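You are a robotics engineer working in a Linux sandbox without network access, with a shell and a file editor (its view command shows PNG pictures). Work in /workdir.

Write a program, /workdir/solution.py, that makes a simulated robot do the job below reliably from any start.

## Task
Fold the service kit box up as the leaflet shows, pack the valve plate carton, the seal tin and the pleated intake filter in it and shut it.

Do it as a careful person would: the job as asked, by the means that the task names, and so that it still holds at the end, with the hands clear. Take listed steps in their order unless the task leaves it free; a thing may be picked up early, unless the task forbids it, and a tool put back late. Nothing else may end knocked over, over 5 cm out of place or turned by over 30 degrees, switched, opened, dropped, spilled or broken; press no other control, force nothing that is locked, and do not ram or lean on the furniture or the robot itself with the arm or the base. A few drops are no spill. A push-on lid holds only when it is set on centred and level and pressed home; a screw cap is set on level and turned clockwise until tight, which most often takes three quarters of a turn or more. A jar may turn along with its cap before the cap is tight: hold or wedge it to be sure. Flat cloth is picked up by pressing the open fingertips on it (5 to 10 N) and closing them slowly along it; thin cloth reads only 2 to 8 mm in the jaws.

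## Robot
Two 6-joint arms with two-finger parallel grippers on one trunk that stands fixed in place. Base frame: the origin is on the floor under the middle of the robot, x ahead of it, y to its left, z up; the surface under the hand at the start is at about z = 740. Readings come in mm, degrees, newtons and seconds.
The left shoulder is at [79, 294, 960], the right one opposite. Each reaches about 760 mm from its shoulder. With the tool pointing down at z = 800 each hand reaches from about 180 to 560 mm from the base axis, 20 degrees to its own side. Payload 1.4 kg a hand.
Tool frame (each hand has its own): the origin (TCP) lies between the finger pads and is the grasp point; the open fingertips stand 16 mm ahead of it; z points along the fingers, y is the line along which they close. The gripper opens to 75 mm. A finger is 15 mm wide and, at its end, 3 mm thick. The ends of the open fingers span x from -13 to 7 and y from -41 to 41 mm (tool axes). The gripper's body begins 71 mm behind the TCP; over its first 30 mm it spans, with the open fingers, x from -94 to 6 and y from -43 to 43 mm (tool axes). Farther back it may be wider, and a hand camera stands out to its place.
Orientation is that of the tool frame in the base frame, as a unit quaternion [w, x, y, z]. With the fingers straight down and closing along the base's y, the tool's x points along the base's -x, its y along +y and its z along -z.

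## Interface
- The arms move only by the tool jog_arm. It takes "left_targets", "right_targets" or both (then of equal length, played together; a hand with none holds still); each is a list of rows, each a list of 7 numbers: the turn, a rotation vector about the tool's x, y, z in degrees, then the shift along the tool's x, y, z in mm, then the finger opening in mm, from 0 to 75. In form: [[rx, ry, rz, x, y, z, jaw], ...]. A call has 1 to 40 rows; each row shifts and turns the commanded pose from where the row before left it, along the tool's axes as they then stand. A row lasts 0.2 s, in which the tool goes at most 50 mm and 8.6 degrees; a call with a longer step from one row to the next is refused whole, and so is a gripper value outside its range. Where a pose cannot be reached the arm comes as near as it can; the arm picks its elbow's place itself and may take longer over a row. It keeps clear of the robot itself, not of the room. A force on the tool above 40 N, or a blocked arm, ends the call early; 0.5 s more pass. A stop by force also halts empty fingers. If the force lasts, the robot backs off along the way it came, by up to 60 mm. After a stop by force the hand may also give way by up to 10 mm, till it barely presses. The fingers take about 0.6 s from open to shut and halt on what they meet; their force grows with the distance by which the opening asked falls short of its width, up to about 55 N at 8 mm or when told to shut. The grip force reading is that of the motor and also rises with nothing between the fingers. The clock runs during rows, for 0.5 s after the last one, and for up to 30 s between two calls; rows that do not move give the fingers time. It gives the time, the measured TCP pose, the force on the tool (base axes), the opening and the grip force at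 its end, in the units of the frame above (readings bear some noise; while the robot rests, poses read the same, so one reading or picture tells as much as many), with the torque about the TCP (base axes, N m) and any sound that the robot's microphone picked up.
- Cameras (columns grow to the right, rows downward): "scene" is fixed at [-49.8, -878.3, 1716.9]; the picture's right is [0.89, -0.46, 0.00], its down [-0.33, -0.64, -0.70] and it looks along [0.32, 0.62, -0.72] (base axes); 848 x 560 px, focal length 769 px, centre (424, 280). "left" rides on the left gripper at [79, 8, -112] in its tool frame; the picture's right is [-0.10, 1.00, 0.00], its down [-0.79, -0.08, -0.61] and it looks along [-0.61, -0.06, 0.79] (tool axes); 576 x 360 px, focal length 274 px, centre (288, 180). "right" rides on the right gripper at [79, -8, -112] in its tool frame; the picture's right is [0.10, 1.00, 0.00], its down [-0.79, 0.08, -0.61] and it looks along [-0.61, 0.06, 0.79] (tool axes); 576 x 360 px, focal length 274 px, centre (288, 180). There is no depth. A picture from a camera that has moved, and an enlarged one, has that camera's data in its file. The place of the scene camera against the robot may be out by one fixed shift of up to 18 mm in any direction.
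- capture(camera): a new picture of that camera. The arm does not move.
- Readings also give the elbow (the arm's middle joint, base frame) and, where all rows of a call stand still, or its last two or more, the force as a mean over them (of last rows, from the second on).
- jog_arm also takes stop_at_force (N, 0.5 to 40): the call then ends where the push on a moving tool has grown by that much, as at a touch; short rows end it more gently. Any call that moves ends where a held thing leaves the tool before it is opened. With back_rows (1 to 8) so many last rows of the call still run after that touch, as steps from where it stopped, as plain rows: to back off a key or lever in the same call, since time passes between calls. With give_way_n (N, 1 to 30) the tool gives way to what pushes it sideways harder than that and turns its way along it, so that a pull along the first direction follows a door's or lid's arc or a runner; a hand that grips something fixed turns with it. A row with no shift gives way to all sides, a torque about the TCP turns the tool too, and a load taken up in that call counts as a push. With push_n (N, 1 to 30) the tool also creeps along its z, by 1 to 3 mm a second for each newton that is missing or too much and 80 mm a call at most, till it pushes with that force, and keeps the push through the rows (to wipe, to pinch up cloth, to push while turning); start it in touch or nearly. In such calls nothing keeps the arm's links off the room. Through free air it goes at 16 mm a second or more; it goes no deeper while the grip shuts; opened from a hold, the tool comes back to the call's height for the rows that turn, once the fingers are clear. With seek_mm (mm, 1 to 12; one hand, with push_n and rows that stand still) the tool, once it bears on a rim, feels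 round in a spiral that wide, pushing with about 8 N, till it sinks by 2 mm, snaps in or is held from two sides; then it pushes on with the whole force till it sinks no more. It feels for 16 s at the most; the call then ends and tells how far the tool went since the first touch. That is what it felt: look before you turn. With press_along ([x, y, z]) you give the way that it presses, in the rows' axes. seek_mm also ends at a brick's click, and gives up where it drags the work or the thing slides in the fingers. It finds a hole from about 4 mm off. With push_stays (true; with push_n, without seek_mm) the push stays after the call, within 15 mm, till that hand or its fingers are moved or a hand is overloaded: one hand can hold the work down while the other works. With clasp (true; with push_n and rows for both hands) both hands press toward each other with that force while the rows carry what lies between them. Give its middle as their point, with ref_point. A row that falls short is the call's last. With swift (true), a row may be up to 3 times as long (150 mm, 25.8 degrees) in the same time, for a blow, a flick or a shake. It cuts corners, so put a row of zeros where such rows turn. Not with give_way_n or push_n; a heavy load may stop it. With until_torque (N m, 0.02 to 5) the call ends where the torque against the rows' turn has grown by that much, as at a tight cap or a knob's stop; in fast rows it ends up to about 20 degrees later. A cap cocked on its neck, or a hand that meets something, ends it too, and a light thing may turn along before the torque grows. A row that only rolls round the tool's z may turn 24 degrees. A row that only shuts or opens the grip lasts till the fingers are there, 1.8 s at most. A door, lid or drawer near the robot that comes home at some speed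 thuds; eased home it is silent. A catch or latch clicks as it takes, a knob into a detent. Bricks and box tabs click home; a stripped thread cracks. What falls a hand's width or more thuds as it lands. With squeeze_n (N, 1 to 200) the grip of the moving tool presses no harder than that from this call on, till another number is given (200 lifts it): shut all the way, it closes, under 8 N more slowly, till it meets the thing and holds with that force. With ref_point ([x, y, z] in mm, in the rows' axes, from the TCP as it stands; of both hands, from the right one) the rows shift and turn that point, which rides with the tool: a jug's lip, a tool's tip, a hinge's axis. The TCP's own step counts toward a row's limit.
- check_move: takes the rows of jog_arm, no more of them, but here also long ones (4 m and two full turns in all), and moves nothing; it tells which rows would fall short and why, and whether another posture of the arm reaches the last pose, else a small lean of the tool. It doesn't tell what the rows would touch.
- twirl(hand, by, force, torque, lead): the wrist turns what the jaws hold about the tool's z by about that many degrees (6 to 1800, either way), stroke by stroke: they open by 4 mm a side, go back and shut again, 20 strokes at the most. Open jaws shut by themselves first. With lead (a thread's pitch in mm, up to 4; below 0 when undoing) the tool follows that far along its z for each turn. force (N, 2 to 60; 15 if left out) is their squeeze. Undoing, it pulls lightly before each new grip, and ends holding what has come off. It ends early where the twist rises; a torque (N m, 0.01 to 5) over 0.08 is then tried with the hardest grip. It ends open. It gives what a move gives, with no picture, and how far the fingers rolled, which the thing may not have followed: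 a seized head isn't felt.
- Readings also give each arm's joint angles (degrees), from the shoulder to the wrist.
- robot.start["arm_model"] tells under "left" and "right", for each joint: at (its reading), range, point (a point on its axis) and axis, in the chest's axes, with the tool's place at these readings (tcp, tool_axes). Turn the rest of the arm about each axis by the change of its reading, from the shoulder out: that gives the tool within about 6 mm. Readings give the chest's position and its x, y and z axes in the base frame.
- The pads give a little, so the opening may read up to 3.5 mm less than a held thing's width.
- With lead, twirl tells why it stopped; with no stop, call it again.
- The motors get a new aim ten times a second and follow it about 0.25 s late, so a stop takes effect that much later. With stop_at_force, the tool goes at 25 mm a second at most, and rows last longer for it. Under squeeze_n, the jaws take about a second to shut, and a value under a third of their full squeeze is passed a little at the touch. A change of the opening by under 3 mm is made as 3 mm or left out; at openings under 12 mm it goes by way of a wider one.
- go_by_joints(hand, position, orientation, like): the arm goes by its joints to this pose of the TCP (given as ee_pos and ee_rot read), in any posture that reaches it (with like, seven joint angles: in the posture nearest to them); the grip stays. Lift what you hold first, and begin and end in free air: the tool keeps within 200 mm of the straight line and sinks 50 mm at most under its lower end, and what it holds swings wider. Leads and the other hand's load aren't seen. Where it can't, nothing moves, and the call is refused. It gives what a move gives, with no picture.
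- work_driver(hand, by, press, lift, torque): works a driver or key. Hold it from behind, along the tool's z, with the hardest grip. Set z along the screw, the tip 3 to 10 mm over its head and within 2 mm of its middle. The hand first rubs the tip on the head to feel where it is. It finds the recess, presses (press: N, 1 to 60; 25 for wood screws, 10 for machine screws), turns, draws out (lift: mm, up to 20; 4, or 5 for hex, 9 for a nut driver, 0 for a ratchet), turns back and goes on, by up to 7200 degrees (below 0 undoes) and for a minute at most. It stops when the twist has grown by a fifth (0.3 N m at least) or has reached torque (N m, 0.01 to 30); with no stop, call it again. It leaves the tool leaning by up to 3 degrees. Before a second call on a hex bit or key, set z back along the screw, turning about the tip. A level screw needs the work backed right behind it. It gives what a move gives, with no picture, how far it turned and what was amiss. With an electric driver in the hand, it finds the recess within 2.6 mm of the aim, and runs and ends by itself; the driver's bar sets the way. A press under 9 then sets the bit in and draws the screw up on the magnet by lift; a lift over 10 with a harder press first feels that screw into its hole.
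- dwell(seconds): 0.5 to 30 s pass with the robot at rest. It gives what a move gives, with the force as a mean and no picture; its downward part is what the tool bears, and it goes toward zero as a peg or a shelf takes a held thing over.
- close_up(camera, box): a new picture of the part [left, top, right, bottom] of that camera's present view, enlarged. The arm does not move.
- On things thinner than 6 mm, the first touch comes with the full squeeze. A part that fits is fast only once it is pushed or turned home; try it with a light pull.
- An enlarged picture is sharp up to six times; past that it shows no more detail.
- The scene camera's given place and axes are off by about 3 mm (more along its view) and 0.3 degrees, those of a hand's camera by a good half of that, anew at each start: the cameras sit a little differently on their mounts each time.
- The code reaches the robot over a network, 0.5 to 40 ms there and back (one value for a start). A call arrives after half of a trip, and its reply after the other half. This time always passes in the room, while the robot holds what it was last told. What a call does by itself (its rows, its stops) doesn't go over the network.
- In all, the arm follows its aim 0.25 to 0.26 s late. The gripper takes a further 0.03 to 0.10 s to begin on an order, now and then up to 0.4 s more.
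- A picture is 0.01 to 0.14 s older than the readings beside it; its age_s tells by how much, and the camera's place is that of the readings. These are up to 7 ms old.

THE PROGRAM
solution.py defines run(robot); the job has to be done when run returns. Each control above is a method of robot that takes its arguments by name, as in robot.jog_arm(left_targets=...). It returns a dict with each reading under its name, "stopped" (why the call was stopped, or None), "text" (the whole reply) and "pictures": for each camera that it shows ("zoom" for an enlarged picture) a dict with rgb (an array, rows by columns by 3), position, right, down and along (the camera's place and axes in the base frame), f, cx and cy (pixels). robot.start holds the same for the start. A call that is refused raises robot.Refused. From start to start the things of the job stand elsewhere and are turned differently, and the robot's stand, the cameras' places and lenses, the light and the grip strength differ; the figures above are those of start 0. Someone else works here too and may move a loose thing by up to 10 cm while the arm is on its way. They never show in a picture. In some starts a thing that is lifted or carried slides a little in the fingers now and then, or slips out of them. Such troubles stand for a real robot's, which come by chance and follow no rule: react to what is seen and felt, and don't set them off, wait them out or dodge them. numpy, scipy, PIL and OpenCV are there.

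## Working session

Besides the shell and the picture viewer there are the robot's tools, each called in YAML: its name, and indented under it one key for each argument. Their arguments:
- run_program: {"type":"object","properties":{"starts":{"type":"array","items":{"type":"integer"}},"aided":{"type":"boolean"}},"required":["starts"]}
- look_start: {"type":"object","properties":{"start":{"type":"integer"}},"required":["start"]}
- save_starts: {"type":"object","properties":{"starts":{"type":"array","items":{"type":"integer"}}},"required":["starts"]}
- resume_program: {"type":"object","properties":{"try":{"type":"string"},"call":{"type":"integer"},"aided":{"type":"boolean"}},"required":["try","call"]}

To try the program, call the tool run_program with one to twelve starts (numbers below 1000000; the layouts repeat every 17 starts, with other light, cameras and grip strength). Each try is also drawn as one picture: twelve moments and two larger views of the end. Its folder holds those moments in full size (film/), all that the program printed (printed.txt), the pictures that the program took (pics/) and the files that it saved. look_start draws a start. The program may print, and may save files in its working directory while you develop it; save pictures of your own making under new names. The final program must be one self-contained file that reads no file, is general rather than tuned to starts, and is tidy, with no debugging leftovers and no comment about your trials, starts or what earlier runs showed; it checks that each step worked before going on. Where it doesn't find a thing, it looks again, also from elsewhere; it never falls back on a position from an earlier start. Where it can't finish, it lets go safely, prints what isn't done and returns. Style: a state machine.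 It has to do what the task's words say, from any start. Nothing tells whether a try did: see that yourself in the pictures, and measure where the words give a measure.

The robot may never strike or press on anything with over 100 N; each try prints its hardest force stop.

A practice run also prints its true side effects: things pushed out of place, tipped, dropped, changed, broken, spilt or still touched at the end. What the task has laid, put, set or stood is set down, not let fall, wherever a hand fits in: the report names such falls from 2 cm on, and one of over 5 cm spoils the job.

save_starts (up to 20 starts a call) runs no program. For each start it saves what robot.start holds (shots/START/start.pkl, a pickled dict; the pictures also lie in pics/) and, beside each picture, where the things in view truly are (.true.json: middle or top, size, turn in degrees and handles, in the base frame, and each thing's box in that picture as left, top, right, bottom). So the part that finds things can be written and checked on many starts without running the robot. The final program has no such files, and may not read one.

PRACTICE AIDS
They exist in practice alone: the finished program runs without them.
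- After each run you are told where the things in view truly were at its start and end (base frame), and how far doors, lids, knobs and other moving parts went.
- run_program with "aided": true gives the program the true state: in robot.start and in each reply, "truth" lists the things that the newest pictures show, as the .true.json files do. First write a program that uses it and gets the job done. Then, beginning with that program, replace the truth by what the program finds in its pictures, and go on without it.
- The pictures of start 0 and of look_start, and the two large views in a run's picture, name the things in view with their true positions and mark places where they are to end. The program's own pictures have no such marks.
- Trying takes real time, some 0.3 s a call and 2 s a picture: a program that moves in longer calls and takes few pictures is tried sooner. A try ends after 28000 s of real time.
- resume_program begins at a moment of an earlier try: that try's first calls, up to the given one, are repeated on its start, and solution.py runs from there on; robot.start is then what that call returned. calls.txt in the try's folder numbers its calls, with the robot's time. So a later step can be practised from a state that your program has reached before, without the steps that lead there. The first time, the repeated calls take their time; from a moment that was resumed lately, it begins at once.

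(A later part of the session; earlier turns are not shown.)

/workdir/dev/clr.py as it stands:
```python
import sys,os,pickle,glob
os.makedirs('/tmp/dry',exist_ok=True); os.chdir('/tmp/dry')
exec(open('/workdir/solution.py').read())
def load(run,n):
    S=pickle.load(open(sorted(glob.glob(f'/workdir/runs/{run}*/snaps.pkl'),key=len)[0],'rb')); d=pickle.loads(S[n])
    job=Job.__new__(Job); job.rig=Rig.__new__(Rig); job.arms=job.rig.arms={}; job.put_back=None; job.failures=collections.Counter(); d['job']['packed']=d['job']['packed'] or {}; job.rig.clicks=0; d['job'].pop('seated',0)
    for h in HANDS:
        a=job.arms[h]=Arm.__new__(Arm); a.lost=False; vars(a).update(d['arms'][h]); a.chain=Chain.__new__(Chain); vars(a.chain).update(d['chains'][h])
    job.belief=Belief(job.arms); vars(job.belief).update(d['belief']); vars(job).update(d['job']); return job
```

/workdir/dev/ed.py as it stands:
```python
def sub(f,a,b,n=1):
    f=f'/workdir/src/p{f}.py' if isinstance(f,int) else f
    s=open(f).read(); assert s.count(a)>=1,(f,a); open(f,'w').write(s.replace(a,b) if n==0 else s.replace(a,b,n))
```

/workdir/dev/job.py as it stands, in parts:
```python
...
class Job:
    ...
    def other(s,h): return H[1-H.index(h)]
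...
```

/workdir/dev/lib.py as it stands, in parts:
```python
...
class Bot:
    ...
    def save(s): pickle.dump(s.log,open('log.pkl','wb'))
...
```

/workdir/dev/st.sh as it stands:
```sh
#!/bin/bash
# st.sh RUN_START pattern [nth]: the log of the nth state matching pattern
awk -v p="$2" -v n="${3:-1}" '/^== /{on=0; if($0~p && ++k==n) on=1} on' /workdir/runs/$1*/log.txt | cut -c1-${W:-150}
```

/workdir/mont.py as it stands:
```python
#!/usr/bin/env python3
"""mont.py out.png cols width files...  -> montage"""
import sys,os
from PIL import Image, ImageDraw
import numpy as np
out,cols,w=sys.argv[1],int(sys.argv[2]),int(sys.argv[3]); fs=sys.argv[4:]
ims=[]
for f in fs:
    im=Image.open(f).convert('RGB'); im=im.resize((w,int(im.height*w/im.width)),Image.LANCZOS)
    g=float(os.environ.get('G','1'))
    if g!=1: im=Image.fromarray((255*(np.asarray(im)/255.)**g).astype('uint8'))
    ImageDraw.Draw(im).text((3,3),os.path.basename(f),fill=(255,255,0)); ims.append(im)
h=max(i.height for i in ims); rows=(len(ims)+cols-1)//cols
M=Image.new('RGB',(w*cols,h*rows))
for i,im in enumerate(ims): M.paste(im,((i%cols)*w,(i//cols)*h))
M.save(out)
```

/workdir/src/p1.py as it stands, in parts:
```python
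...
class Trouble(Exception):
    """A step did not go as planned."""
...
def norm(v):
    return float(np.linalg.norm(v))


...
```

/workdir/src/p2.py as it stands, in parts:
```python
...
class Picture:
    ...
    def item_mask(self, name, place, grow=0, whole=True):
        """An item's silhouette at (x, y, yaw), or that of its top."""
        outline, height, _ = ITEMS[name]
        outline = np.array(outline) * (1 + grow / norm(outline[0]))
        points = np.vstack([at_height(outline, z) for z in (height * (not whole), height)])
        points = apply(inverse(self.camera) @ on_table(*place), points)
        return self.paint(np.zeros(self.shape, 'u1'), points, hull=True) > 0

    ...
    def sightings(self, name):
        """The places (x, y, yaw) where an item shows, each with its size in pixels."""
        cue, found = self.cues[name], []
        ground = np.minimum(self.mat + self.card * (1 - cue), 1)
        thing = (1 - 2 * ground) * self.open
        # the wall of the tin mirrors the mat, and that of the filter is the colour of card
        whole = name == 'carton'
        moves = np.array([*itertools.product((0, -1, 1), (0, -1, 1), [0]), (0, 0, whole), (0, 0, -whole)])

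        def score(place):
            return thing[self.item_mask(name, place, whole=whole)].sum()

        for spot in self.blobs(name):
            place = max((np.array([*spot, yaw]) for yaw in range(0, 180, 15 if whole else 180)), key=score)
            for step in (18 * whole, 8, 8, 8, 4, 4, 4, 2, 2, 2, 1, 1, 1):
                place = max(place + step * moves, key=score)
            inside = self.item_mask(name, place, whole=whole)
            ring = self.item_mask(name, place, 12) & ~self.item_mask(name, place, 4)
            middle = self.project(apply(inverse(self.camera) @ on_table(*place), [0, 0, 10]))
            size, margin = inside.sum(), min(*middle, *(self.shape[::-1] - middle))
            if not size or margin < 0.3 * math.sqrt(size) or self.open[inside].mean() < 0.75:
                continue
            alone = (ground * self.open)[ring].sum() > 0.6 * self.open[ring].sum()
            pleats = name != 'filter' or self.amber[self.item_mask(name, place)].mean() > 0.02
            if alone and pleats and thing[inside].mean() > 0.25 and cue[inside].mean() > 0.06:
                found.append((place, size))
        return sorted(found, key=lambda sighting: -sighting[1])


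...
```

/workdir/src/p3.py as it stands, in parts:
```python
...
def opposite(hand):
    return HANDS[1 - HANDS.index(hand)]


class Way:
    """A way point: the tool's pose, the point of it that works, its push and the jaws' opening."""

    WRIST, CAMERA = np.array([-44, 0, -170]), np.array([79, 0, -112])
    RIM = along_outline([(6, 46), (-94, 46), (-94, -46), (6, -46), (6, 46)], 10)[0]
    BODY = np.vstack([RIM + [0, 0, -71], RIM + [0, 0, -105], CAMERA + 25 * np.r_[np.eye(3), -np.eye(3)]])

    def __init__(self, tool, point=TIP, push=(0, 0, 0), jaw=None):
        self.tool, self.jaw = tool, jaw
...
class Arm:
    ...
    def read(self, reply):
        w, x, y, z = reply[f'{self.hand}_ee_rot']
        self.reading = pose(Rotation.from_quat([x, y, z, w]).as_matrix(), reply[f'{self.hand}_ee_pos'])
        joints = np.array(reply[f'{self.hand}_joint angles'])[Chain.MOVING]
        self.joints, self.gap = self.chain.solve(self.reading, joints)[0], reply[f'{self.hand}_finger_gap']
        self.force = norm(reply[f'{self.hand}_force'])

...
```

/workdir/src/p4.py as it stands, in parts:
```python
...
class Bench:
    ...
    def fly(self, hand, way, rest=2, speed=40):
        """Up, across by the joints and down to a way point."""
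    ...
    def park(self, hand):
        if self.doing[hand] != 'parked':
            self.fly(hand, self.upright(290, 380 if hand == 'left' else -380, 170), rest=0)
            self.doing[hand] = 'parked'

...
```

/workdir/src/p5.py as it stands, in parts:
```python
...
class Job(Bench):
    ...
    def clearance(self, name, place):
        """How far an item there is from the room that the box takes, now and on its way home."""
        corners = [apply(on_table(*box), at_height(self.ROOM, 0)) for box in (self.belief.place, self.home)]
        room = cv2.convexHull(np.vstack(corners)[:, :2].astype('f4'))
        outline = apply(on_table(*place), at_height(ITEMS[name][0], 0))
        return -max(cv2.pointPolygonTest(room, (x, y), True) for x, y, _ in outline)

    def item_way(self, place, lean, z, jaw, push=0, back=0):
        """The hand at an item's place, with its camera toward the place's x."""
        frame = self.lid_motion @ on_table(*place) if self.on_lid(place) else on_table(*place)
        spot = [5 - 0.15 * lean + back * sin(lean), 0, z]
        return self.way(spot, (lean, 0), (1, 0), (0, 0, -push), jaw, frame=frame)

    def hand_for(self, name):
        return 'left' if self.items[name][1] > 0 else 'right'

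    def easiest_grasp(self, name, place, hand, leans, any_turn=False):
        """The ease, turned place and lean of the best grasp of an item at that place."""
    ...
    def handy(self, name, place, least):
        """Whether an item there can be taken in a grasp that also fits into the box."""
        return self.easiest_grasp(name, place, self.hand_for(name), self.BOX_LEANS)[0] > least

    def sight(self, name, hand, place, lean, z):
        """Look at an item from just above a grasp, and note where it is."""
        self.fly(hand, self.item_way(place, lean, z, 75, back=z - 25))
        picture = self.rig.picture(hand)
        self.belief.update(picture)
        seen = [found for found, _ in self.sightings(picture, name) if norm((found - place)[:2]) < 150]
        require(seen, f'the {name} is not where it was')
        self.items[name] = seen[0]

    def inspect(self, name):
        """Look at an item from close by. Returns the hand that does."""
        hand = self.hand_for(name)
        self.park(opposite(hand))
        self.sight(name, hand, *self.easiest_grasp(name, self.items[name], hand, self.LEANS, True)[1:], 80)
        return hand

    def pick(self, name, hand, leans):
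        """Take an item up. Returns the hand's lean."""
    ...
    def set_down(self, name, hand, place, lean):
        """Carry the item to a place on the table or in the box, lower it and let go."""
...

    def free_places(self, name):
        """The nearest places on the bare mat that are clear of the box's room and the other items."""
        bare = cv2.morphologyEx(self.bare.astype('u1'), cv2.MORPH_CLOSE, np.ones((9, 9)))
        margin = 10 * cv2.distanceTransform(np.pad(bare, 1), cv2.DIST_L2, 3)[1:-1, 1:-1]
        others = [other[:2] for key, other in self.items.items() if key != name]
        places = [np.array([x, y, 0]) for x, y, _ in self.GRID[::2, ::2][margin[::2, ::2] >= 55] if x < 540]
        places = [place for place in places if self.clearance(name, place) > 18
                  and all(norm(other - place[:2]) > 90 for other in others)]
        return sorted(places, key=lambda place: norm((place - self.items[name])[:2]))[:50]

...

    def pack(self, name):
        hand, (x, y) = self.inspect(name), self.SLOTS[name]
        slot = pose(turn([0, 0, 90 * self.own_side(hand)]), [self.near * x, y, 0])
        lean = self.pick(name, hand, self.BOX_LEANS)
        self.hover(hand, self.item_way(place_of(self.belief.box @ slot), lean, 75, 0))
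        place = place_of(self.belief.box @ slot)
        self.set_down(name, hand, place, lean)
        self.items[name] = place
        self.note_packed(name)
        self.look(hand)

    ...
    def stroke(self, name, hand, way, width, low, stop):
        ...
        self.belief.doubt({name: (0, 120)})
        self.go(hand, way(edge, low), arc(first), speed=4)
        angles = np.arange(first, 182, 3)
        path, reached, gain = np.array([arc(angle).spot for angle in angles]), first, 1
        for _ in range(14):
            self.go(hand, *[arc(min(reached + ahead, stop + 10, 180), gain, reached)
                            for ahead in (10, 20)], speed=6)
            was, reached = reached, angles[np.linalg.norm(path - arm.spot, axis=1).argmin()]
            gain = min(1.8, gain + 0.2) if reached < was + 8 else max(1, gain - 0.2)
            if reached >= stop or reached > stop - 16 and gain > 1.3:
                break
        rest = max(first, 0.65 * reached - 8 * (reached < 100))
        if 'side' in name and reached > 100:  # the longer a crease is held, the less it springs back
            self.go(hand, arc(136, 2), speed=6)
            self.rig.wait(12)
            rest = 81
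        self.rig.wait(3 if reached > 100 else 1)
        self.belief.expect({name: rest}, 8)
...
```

View /tmp/m.png

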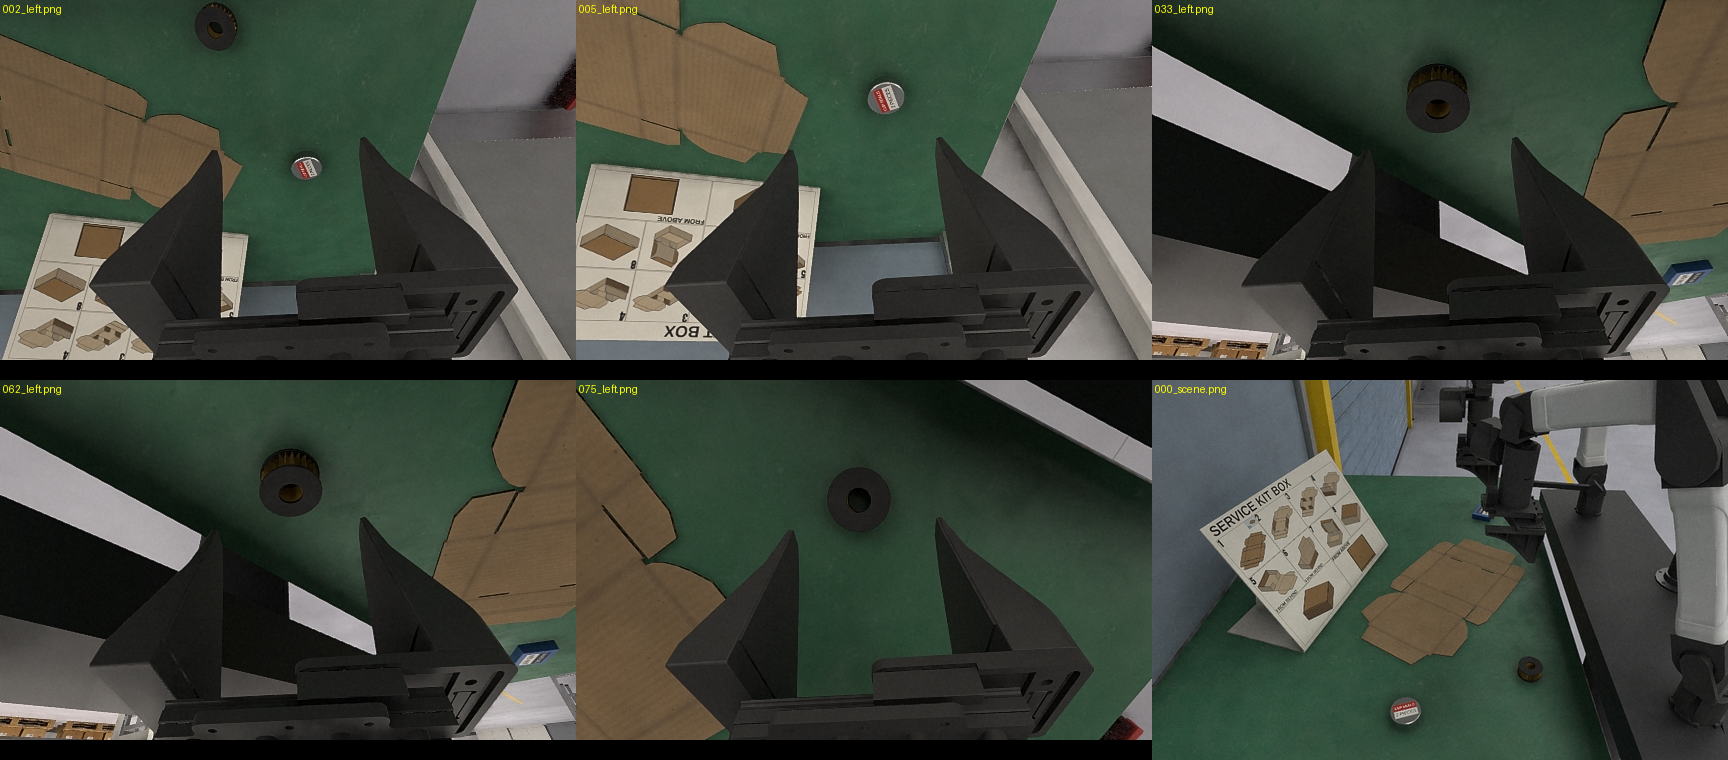

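```bash
cd /workdir; cat > /tmp/fp.py <<'E'
exec(open('/workdir/dev/clr.py').read())
from PIL import Image
np.set_printoptions(precision=0,suppress=True,linewidth=170)
self=load('101_start28',35); name='filter'; hand='left'
print(self.items,self.home,self.belief.place)
print({lean: round(self.easiest_grasp(name, self.items[name], hand, [lean])[0]) for lean in self.LEANS})
P=self.free_places(name); print(len(P))
for p in P[::3]: print(p,[round(self.easiest_grasp(name,p,hand,[l])[0]) for l in self.LEANS])
im=np.dstack([self.bare*255]*3).astype('u1')
for iy in range(141):
  for ix in range(55):
    x,y,_=self.GRID[iy,ix]
    if self.clearance(name,[x,y,0])<18: im[iy,ix]=im[iy,ix]*0.5+[100,0,0]
    if any(p[0]==x and p[1]==y for p in P): im[iy,ix]=(0,200,0)
Image.fromarray(im.transpose(1,0,2)[::-1,::-1]).resize((141*6,55*6),0).save('/tmp/m.png')
E
python /tmp/fp.py; cd /workdir; python mont.py /tmp/m2.png 3 576 runs/101_start27/pics/532_right.png runs/101_start27/pics/547_right.png  runs/101_start27/pics/549_right.png
```

```text
{'carton': array([ 314., -493.,   68.]), 'tin': array([505., 337.,   0.]), 'filter': array([263., 149.,   0.])} [366  25   0] [ 402. -150.  -31.]
{15: 12, 25: 10, 0: 16, -12: 20, -25: 25, 38: 14}
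50
[ 530. -320.    0.] [-182, -150, -207, -189, -168, -103]
[ 530. -340.    0.] [-196, -163, -217, -201, -182, -132]
[ 490. -380.    0.] [-226, -192, -208, -191, -171, -131]
[ 470. -400.    0.] [-234, -178, -240, -209, -171, -133]
[ 430. -420.    0.] [-216, -173, -220, -211, -191, -152]
[ 510. -400.    0.] [-220, -219, -235, -217, -200, -162]
[ 410. -440.    0.] [-241, -206, -227, -213, -184, -143]
[ 490. -420.    0.] [-262, -216, -238, -215, -201, -162]
[ 470. -440.    0.] [-256, -213, -269, -250, -227, -173]
[ 490. -440.    0.] [-276, -223, -280, -249, -215, -177]
[ 510. -440.    0.] [-283, -248, -259, -246, -228, -187]
[ 530. -440.    0.] [-267, -258, -275, -258, -238, -208]
[ 450. -480.    0.] [-274, -229, -277, -266, -242, -210]
[ 530. -460.    0.] [-281, -276, -289, -273, -251, -216]
[ 430. -500.    0.] [-294, -265, -282, -265, -241, -204]
[ 470. -500.    0.] [-295, -258, -312, -293, -264, -231]
[ 490. -500.    0.] [-311, -271, -324, -307, -280, -219]
```

View /tmp/m.png

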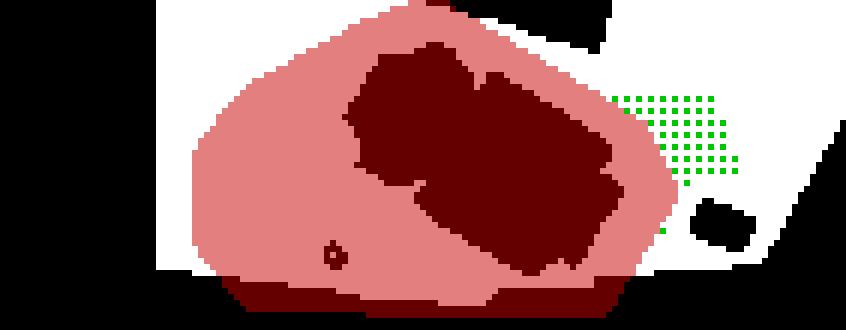

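View /tmp/m2.png

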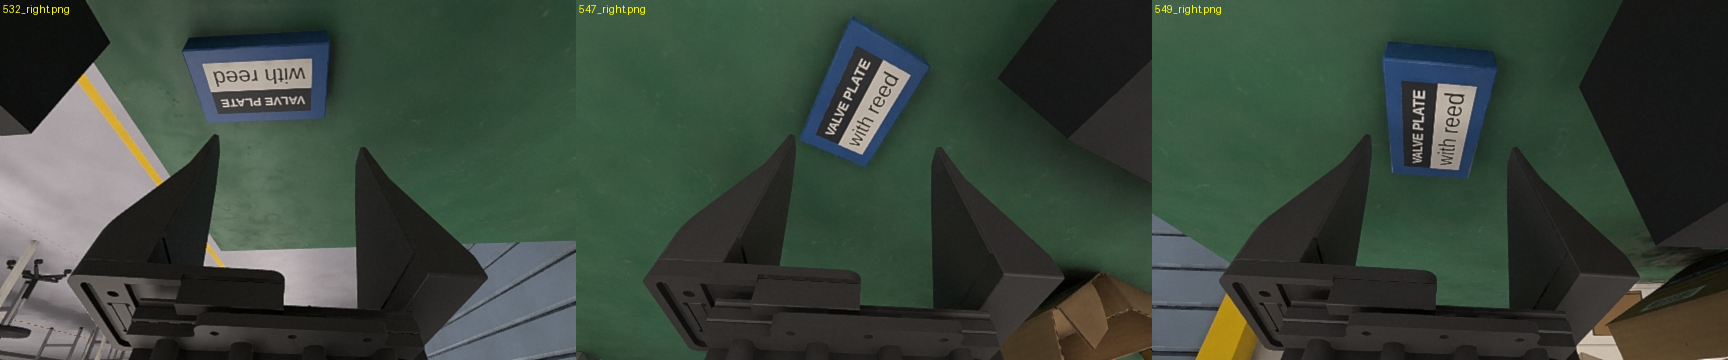

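```bash
cd /workdir; python dev/it.py 101_start27 carton 532 532 2>&1 | tail -4; W=170 dev/st.sh 101_start22 "pry wing" 1 | head -24;  W=170 dev/st.sh 101_start22 "pry wing" 2 | tail -14; W=170 dev/st.sh 101_start30 "pry wing" 1 | tail -14
```

```text
532 right
   blob 3490 [ 227. -469.] 14250
   cand [ 201. -499.   54.] [1.0458e+04 5.9000e-01 1.0000e+00 6.0000e-01 1.6000e-01]
  -> []
== 270 t=490 pry wing+ right
 271 pry:1444 r[57,201,22] e[4,1,-3] g75 |
  look 272 r 131/0 box4,-15,-3 top=90(80) inner=90(98)
 273 pry:1447 r[55,202,7] e[2,2,-2] g75 |
 276 pry:1449 r[55,200,6] e[2,0,3] f[0,0,-5] g74 |
 277 pry:1450 r[56,200,5] e[3,0,2] f[0,0,-12]F20 g74 |
 278 pry:1451 r[55,200,4] e[1,0,1] f[-4,0,-20]F22 g74 |
  TEXT 279 stopped in row 1 (right hand): the force on the tool passed its limit at 40 N 
  TEXT 280 stopped in row 9 (right hand): the force on the tool passed its limit at 40 N 
  TEXT 281 stopped in row 9 (right hand): the force on the tool passed its limit at 40 N 
  TEXT 282 stopped in row 9 (right hand): the force on the tool passed its limit at 40 N 
 282 pry:1453 grip r[54,201,5] e[0,0,0] g70 |
TROUBLE 282 stopped in row 9 (right hand): the force on the tool passed its limit at 40 N (the readings are from after the stop); the commanded pose is now the measured o
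 283 withdraw:1261 r[56,201,5] e[2,0,-0] g75 |
 284 park:1031 r[96,358,168] e[-1,0,-2] g75 |
 286 survey:1090 l[139,-250,252] e[0,2,2] g75 r[136,211,251] e[2,3,1] g75 |
 289 survey:1090 l[34,-253,248] e[0,0,-2] g75 r[27,208,248] e[-2,1,-2] g75 |
  look 291 l 245/0 box7,-14,-2 top=90(80) inner=90(98) wing+=-1(1)
  look 291 r 340/0 box6,-16,-2 top=90(80) inner=90(98) wing+=1(1)
  look 291 l 145/0 box6,-15,-2 top=90(80) inner=90(98)
  look 291 r 211/0 box7,-16,-2 top=90(80) inner=90(98)
 297 pry:1449 r[54,198,6] e[1,-2,3] f[0,0,-5] g75 |
 298 pry:1450 r[55,197,5] e[2,-3,2] f[0,0,-12]F18 g74 |
 299 pry:1451 r[54,198,4] e[1,-2,1] f[-4,0,-20]F22 g75 |
 300 pry:1453 grip r[55,197,3] e[2,-3,0] f[-4,0,-20]F22 g64 | box=384,-8,742,182
 301 pry:1463 r[61,198,2] e[2,-2,-1] f[-4,0,-25]F27 g64 |
 302 pry:1463 r[60,198,2] e[2,-2,-1] f[-4,0,-25]F27 g64 | wing+=5
 303 pry:1463 r[60,199,2] e[1,-1,-1] f[-4,0,-25]F25 g63 | wing+=11
 304 pry:1463 r[59,199,2] e[1,-1,-1] f[-4,0,-25]F27 g63 | wing+=16
 305 pry:1463 r[59,199,2] e[0,-1,-1] f[-4,0,-25]F27 g62 | wing+=21
 306 pry:1463 r[59,199,2] e[0,-1,-1] f[-4,0,-25]F29 g62 | wing+=26
 307 pry:1463 r[58,199,2] e[0,-1,-1] f[-4,0,-25]F27 g61 | wing+=32
 308 pry:1463 r[59,199,2] e[0,-1,-1] f[-4,0,-25]F27 g59 | wing+=37
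 309 pry:1465 wait |
 310 pry:1468 r[53,201,23] e[0,1,-2] g75 | wing+=15
 305 pry:1450 l[-56,201,5] e[-3,1,2] f[0,0,-12]F19 g75 |
 306 pry:1451 l[-55,201,3] e[-2,1,0] f[4,0,-20]F22 g75 |
  TEXT 307 stopped in row 1 (left hand): the force on the tool passed its limit at 40 N 
 308 pry:1453 grip l[-57,200,3] e[-4,0,0] f[4,0,-20]F25 g73 |
 309 pry:1463 l[-56,201,1] e[-6,1,-2] f[4,0,-25]F30 g66 |
 310 pry:1463 l[-58,201,2] e[-2,1,-1] f[4,0,-25]F30 g66 | wing-=4
 311 pry:1463 l[-58,201,2] e[-2,1,-1] f[4,0,-25]F30 g66 | wing-=9
 312 pry:1463 l[-57,201,2] e[-2,1,-1] f[4,0,-25]F30 g66 | wing-=15
 313 pry:1463 l[-57,201,3] e[-1,1,-0] f[4,0,-25]F30 g65 | wing-=20
 314 pry:1463 l[-57,201,3] e[-1,1,-0] f[4,0,-25]F30 g64 | wing-=26
 315 pry:1463 l[-56,201,3] e[-1,1,-0] f[4,0,-25]F29 g64 | wing-=31
 316 pry:1463 l[-56,201,2] e[0,1,-1] f[4,0,-25]F28 g63 | wing-=36
 317 pry:1465 wait |
 318 pry:1468 l[-52,197,24] e[-2,-3,-1] g75 | wing-=14
```

```bash
cd /workdir; for i in 1 2 3; do W=150 dev/st.sh 101_start27 "fold wing\\\\+" $i | grep -v "hold:"; done
```

```text
== 350 t=622 fold wing+ right
 351 fold:1479 r[130,214,67] e[3,2,-1] g36 |
  look 353 l 81/0 box1,-1,-1 top=90(82) inner=90(98) flap=13(14)
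 360 fold:1479 r[129,212,68] e[0,1,-0] g36 |
  look 361 r 176/0 box1,0,-1 top=89(82) inner=90(98)
 362 stroke:1506 r[131,212,26] e[0,0,-1] g36 |
 363 stroke:1507 r[127,212,6] e[-2,0,-0] g36 |
 365 stroke:1510 r[120,213,6] e[-1,1,-1] f[-5,0,-1] g36 |
 366 stroke:1514 r[113,213,18] e[-2,1,-1] f[-6,0,2] g36 | wing+=34
 367 stroke:1514 r[106,213,26] e[-2,1,-1] f[-6,0,1] g36 | wing+=49
 368 stroke:1514 r[87,212,35] e[-11,0,2] f[-5,0,0] g36 | wing+=83
 369 stroke:1525 wait |
 370 stroke:1528 r[122,212,71] e[-2,0,1] g36 | wing+=43
  look 371 r 182/0 box1,0,-1 top=89(82) inner=90(98) wing+=43(43)
 372 stroke:1506 r[122,212,34] e[1,0,-1] g36 |
 373 stroke:1507 r[120,212,15] e[0,0,-1] g36 |
 374 stroke:1510 r[112,211,16] e[0,-1,1] f[-1,0,0] g36 |
 375 stroke:1514 r[88,210,26] e[-12,-2,2] f[-4,0,0] g36 | wing+=80
 376 stroke:1514 r[64,210,33] e[-17,-2,5] f[-7,0,1] g36 | wing+=124
 377 stroke:1514 r[29,209,28] e[-36,-3,7] f[-4,0,-4] g36 | wing+=63
 378 stroke:1514 r[58,214,6] e[1,2,-2] f[0,0,-5] g36 |
 379 stroke:1525 wait |
 380 stroke:1528 r[78,211,71] e[-1,-1,1] g36 |
  look 381 r 181/0 box1,0,-1 top=88(82) inner=90(98) wing+=63(63)
== 381 t=672 fold wing+ right
 382 fold:1479 r[128,211,68] e[1,-1,0] g36 |
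  look 383 r 184/0 box1,0,-1 top=88(82) inner=90(98)
 384 stroke:1506 r[113,213,43] e[2,1,-1] g36 |
 385 stroke:1507 r[109,212,24] e[1,0,0] g36 |
 386 stroke:1510 r[99,211,25] e[-1,-1,1] f[-1,0,0] g36 | wing+=66
 387 stroke:1514 r[81,211,28] e[-6,-1,0] f[-3,0,0] g36 | wing+=95
 388 stroke:1514 r[44,208,37] e[-31,-4,10] f[-6,0,-1] g36 | wing+=108
 389 stroke:1514 r[47,212,14] e[-13,0,-1] f[-2,0,-5] g36 | wing+=65
 390 stroke:1514 r[58,214,6] e[1,2,-3] f[1,0,-5] g36 |
 391 stroke:1525 wait |
 392 stroke:1528 r[77,213,70] e[-1,1,0] g36 |
  look 393 r 171/0 box1,0,-1 inner=90(98) wing+=65(65)
 394 stroke:1506 r[111,212,43] e[2,0,-1] g36 |
 395 stroke:1507 r[107,211,25] e[0,-1,0] g36 |
 396 stroke:1510 r[100,211,25] e[1,-1,0] f[-1,0,0] g36 |
 397 stroke:1514 r[79,210,30] e[-6,-2,2] f[-3,0,0] g36 | wing+=99
 398 stroke:1514 r[55,209,31] e[-17,-3,5] f[-6,0,-1] g36 | wing+=136
 399 stroke:1514 r[44,207,19] e[-17,-5,2] f[-2,0,-4] g36 | wing+=68
 400 stroke:1514 r[61,213,6] e[4,1,-2] f[0,0,-5] g36 |
 401 stroke:1525 wait |
 402 stroke:1528 r[77,211,70] e[-1,-1,-0] g36 |
  look 403 r 189/0 box1,1,-1 inner=90(98) wing+=68(68)
== 403 t=705 fold wing+ right
 404 fold:1479 r[127,211,68] e[0,-1,-0] g36 |
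  look 405 r 201/0 box0,1,-1 inner=90(98)
 406 stroke:1506 r[107,210,45] e[0,-2,-0] g36 |
 407 stroke:1507 r[105,211,25] e[0,-1,-0] g36 |
 408 stroke:1510 r[96,211,25] e[-1,-1,0] f[-1,0,0] g36 |
 409 stroke:1514 r[77,211,29] e[-7,-1,1] f[-3,0,0] g36 | wing+=104
 410 stroke:1514 r[56,211,27] e[-14,-1,3] f[-5,0,-2] g36 | wing+=139
 411 stroke:1514 r[47,209,18] e[-13,-3,2] f[-2,0,-5] g36 | wing+=161
 412 stroke:1514 r[49,209,10] e[-7,-3,2] f[0,0,-5] g36 | wing+=172
 413 stroke:1525 wait |
 414 stroke:1528 r[81,210,69] e[0,-2,-1] g36 | wing+=99
  look 415 r 203/0 box0,1,-1 inner=91(97) wing+=109(99)
```

```bash
cd /workdir; cp src/p2.py /tmp/p2_old.py; python - <<'E'
exec(open('dev/ed.py').read())
sub(2,"ground = np.minimum(self.mat + self.card * (1 - cue), 1)","ground = np.minimum(2.5 * self.mat + self.card * (1 - cue), 1)")
sub(2,"""            alone = (ground * self.open)[ring].sum() > 0.6 * self.open[ring].sum()
            pleats = name != 'filter' or self.amber[self.item_mask(name, place)].mean() > 0.02
            if alone and pleats and thing[inside].mean() > 0.25 and cue[inside].mean() > 0.06:
""","""            alone = (ground * self.open)[ring].sum() / (self.open[ring].sum() + 1)
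            # a dark patch is the filter if its pleats show, or if it is plainly a disc
            fits = (name != 'filter' or self.amber[self.item_mask(name, place)].mean() > 0.02
                    or min(alone - 0.3, cue[inside].mean(), thing[inside].mean()) > 0.6)
            if fits and alone > 0.6 and thing[inside].mean() > 0.25 and cue[inside].mean() > 0.06:
""")
sub(5,"""            gain = min(1.8, gain + 0.2) if reached < was + 8 else max(1, gain - 0.2)
""","""            gain += 0.2 if reached < was + 8 else -0.3 if reached > was + 30 else -0.2 * (gain > 1.1)
            gain = np.clip(gain, 0.5, 1.8)
""")
sub(5,"""    def hand_for(self, name):
        return 'left' if self.items[name][1] > 0 else 'right'

""","")
sub(5,"""self.easiest_grasp(name, place, self.hand_for(name), self.BOX_LEANS)""","""self.easiest_grasp(name, place, hand_for(place), self.BOX_LEANS)""")
sub(5,"""        self.fly(hand, self.item_way(place, lean, z, 75, back=z - 25))
""","""        self.park(opposite(hand))
        self.fly(hand, self.item_way(place, lean, z, 75, back=z - 25))
""")
sub(5,"""        hand = self.hand_for(name)
        self.park(opposite(hand))
""","""        hand = hand_for(self.items[name])
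""")
sub(3,"""class Way:""","""def hand_for(place):
    return 'left' if place[1] > 0 else 'right'


class Way:""")
s=open('src/p5.py').read(); a=s.index("    def free_places("); b=s.index("    def pack(")
s=s[:a]+'''    def free_places(self, name, hand, least):
        """The nearest places on a hand's side, on bare mat and clear of the box's room and the items."""
        bare = cv2.morphologyEx(self.bare.astype('u1'), cv2.MORPH_CLOSE, np.ones((9, 9)))
        margin = 10 * cv2.distanceTransform(np.pad(bare, 1), cv2.DIST_L2, 3)[1:-1, 1:-1]
        others = [other[:2] for key, other in self.items.items() if key != name]
        places = [np.array([x, y, 0]) for x, y, _ in self.GRID[::2, ::2][margin[::2, ::2] >= least]]
        places = [place for place in places if place[0] < 540 and hand_for(place) == hand
                  and self.clearance(name, place) > least - 37
                  and all(norm(other - place[:2]) > least + 35 for other in others)]
        return sorted(places, key=lambda place: norm((place - self.items[name])[:2]))[:50]

    def move_aside(self, name):
        """Move an item to a handy place outside the room that the folding takes."""
        def ease(option):
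            return min(10, self.easiest_grasp(name, self.items[name], option[1], option[2:])[0])

        own = self.inspect(name)
        options = itertools.product((55, 45), (own, opposite(own)), self.LEANS)
        for margin, hand, lean in sorted(options, key=ease, reverse=True):
            for place in self.free_places(name, hand, margin):
                ease_there, place, _ = self.easiest_grasp(name, place, hand, [lean])
                if ease_there > 8 and self.handy(name, place, 12):
                    self.pick(name, hand, [lean])
                    self.set_down(name, hand, place, lean)
                    self.items[name] = place
                    return
        raise Trouble(f'there is no free place for the {name}')

'''+s[b:]
open('src/p5.py','w').write(s)
E
cat > dev/reg.py <<'E'
# sightings old (/tmp/p2_old.py) against new on stored pictures
import sys,glob,json,numpy as np
from PIL import Image
def mod(p2):
    g={}; exec(open('/workdir/src/p1.py').read()+open(p2).read(),g); return g
A,B=mod('/tmp/p2_old.py'),mod('/workdir/src/p2.py'); n=0
for r in sys.argv[1:]:
  for d in sorted(glob.glob(f'/workdir/runs/{r}*')):
    fs=sorted(glob.glob(d+'/pics/*_left.json')+glob.glob(d+'/pics/*_right.json'))
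    for f in fs[:10]+fs[10:][-26:]:
        h=f.split('_')[-1][:-5]; j=json.load(open(f)); j['rgb']=np.array(Image.open(f[:-4]+'png').convert('RGB'))
        a,b=A['Picture'](h,j),B['Picture'](h,j)
        for name in A['ITEMS']:
            x,y=a.sightings(name),b.sightings(name); n+=len(y)
            if len(x)!=len(y) or x and np.hypot(*(x[0][0]-y[0][0])[:2])>3.5: print(f[14:-5],name,[(p.round().tolist(),int(s)) for p,s in x],'->',[(p.round().tolist(),int(s)) for p,s in y])
print(n)
E
time python dev/reg.py 101 | cut -c1-170 | head -70
```

```text
101_start17/pics/002_left filter [([453.0, 258.0, 0.0], 511)] -> []
101_start17/pics/005_left filter [([461.0, 257.0, 0.0], 853)] -> [([457.0, 258.0, 0.0], 884)]
101_start17/pics/419_right filter [([497.0, 245.0, 0.0], 96)] -> []
101_start17/pics/568_right filter [([355.0, -22.0, 0.0], 483), ([419.0, -10.0, 0.0], 351), ([511.0, -48.0, 0.0], 286)] -> [([355.0, -22.0, 0.0], 483), ([419.0, -10.0, 0.0
101_start22/pics/443_right filter [] -> [([457.0, 405.0, 0.0], 50)]
101_start26/pics/565_left filter [([410.0, 255.0, 0.0], 2660), ([332.0, -37.0, 0.0], 290)] -> [([332.0, -37.0, 0.0], 290)]
101_start27/pics/003_right carton [([282.0, -514.0, 94.0], 4780)] -> []
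101_start27/pics/537_right filter [([394.0, 237.0, 0.0], 463)] -> []
101_start28/pics/033_left carton [] -> [([289.0, -493.0, 90.0], 894)]
101_start28/pics/048_left carton [] -> [([293.0, -489.0, 92.0], 903)]
101_start28/pics/062_left carton [([293.0, -490.0, 92.0], 912)] -> []
101_start28/pics/075_left filter [] -> [([255.0, 147.0, 0.0], 3096)]
101_start28/pics/087_left filter [] -> [([255.0, 147.0, 0.0], 3089)]
101_start28/pics/093_right tin [([474.0, 314.0, 0.0], 251)] -> []
101_start28/pics/100_left filter [] -> [([255.0, 147.0, 0.0], 3131)]
101_start30/pics/589_left filter [([359.0, 27.0, 0.0], 526), ([421.0, 22.0, 0.0], 363), ([715.0, -111.0, 0.0], 94)] -> [([359.0, 27.0, 0.0], 526), ([421.0, 22.0, 0.0], 36
101_start32/pics/005_left filter [([520.0, 394.0, 0.0], 645)] -> [([517.0, 392.0, 0.0], 661)]
101_start33/pics/000_left filter [([590.0, 149.0, 0.0], 420)] -> []
101_start33/pics/005_left filter [([593.0, 153.0, 0.0], 417)] -> []
101_start33/pics/474_right filter [([514.0, 303.0, 0.0], 1077)] -> [([513.0, 301.0, 0.0], 1098), ([593.0, 78.0, 0.0], 762)]
101_start33/pics/489_right filter [([513.0, 307.0, 0.0], 1155)] -> [([513.0, 307.0, 0.0], 1155), ([607.0, 69.0, 0.0], 740)]
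101_start33/pics/493_right filter [([350.0, -139.0, 0.0], 475)] -> [([356.0, -135.0, 0.0], 445), ([277.0, -65.0, 0.0], 346)]
262
real	1m2.052s
user	1m0.441s
sys	0m0.979s
```

```bash
cd /workdir && wc -l src/*.py && grep -n "def sightings" -A75 src/p2.py
```

```text
  229 src/p1.py
  409 src/p2.py
  318 src/p3.py
  210 src/p4.py
  704 src/p5.py
 1870 total
192:    def sightings(self, name):
193-        """The places (x, y, yaw) where an item shows, each with its size in pixels."""
194-        cue, found = self.cues[name], []
195-        ground = np.minimum(2.5 * self.mat + self.card * (1 - cue), 1)
196-        thing = (1 - 2 * ground) * self.open
197-        # the wall of the tin mirrors the mat, and that of the filter is the colour of card
198-        whole = name == 'carton'
199-        moves = np.array([*itertools.product((0, -1, 1), (0, -1, 1), [0]), (0, 0, whole), (0, 0, -whole)])
200-
201-        def score(place):
202-            return thing[self.item_mask(name, place, whole=whole)].sum()
203-
204-        for spot in self.blobs(name):
205-            place = max((np.array([*spot, yaw]) for yaw in range(0, 180, 15 if whole else 180)), key=score)
206-            for step in (18 * whole, 8, 8, 8, 4, 4, 4, 2, 2, 2, 1, 1, 1):
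207-                place = max(place + step * moves, key=score)
208-            inside = self.item_mask(name, place, whole=whole)
209-            ring = self.item_mask(name, place, 12) & ~self.item_mask(name, place, 4)
210-            middle = self.project(apply(inverse(self.camera) @ on_table(*place), [0, 0, 10]))
211-            size, margin = inside.sum(), min(*middle, *(self.shape[::-1] - middle))
212-            if not size or margin < 0.3 * math.sqrt(size) or self.open[inside].mean() < 0.75:
213-                continue
214-            alone = (ground * self.open)[ring].sum() / (self.open[ring].sum() + 1)
215-            # a dark patch is the filter if its pleats show, or if it is plainly a disc
216-            fits = (name != 'filter' or self.amber[self.item_mask(name, place)].mean() > 0.02
217-                    or min(alone - 0.3, cue[inside].mean(), thing[inside].mean()) > 0.6)
218-            if fits and alone > 0.6 and thing[inside].mean() > 0.25 and cue[inside].mean() > 0.06:
219-                found.append((place, size))
220-        return sorted(found, key=lambda sighting: -sighting[1])
221-
222-
223-def true_mount(mount, pictures):
224-    """Correct the camera's place on the hand by where its pictures show the fingertips."""
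225-    equations, shifts = [], []
226-    for side in (1, -1):
227-        corners = apply(inverse(mount), Picture.FINGER * [1, side, 1])
228-        match = sum(picture.finger_match(corners, side) for picture in pictures)
229-        x, y, z = corners.mean(0)
230-        equations += list(np.array([[1, 0, -x / z], [0, 1, -y / z]]) * pictures[0].focal / z)
231-        shifts += list(Picture.SHIFTS[match.argmax()])
232-    return mount @ pose(np.eye(3), -np.linalg.lstsq(equations, shifts, rcond=None)[0])
233-
234-
235-class Belief:
236-    """A Kalman filter over the box's place, its crease angles and the joints' reading errors.
237-
238-    The state has 12 numbers for each arm (fixed errors, then those that change with the posture),
239-    the box's x, y and yaw, and the angles.
240-    """
241-
242-    FIXED = np.array([1.5, 2.5, 3, 3.5, 2, 4])
243-    CHANGING = np.array([0.25, 0.3, 0.4, 0.6, 0.3, 0.6])
244-    PLACE, ANGLES = slice(24, 27), slice(27, None)
245-    CHAINS = [{'front': (0, 90), 'top': (0, 90), 'inner': (0, 105)}, {'back': (0, 96), 'lid': (0, 96)},
246-              *({name: (0, 120)} for name in CREASES[5:])]
247-
248-    def __init__(self, arms):
249-        self.arms, self.found, self.calibrated = arms, False, set()
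250-        self.doubts = {}  # by the first crease of a chain: the limits of angles that may be far off
251-        spread = np.r_[self.FIXED, self.CHANGING, self.FIXED, self.CHANGING, 300, 300, 90,
252-                       np.full(len(CREASES), 0.3)]
253-        self.state, self.covariance = np.zeros(len(spread)), np.diag(spread ** 2)
254-        self.state[self.PLACE] = 400, 0, 0
255-
256-    @property
257-    def place(self):
258-        return self.state[self.PLACE].copy()
259-
260-    @property
261-    def box(self):
262-        return on_table(*self.place)
263-
264-    @property
265-    def angles(self):
266-        return dict(zip(CREASES, self.state[self.ANGLES]))
267-
```

```bash
cd /workdir && cat dev/reg.py; diff /tmp/p2_old.py src/p2.py
```

```text
# sightings old (/tmp/p2_old.py) against new on stored pictures
import sys,glob,json,numpy as np
from PIL import Image
def mod(p2):
    g={}; exec(open('/workdir/src/p1.py').read()+open(p2).read(),g); return g
A,B=mod('/tmp/p2_old.py'),mod('/workdir/src/p2.py'); n=0
for r in sys.argv[1:]:
  for d in sorted(glob.glob(f'/workdir/runs/{r}*')):
    fs=sorted(glob.glob(d+'/pics/*_left.json')+glob.glob(d+'/pics/*_right.json'))
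    for f in fs[:10]+fs[10:][-26:]:
        h=f.split('_')[-1][:-5]; j=json.load(open(f)); j['rgb']=np.array(Image.open(f[:-4]+'png').convert('RGB'))
        a,b=A['Picture'](h,j),B['Picture'](h,j)
        for name in A['ITEMS']:
            x,y=a.sightings(name),b.sightings(name); n+=len(y)
            if len(x)!=len(y) or x and np.hypot(*(x[0][0]-y[0][0])[:2])>3.5: print(f[14:-5],name,[(p.round().tolist(),int(s)) for p,s in x],'->',[(p.round().tolist(),int(s)) for p,s in y])
print(n)
195c195
<         ground = np.minimum(self.mat + self.card * (1 - cue), 1)
---
>         ground = np.minimum(2.5 * self.mat + self.card * (1 - cue), 1)
214,216c214,218
<             alone = (ground * self.open)[ring].sum() > 0.6 * self.open[ring].sum()
<             pleats = name != 'filter' or self.amber[self.item_mask(name, place)].mean() > 0.02
<             if alone and pleats and thing[inside].mean() > 0.25 and cue[inside].mean() > 0.06:
---
>             alone = (ground * self.open)[ring].sum() / (self.open[ring].sum() + 1)
>             # a dark patch is the filter if its pleats show, or if it is plainly a disc
>             fits = (name != 'filter' or self.amber[self.item_mask(name, place)].mean() > 0.02
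>                     or min(alone - 0.3, cue[inside].mean(), thing[inside].mean()) > 0.6)
>             if fits and alone > 0.6 and thing[inside].mean() > 0.25 and cue[inside].mean() > 0.06:
```

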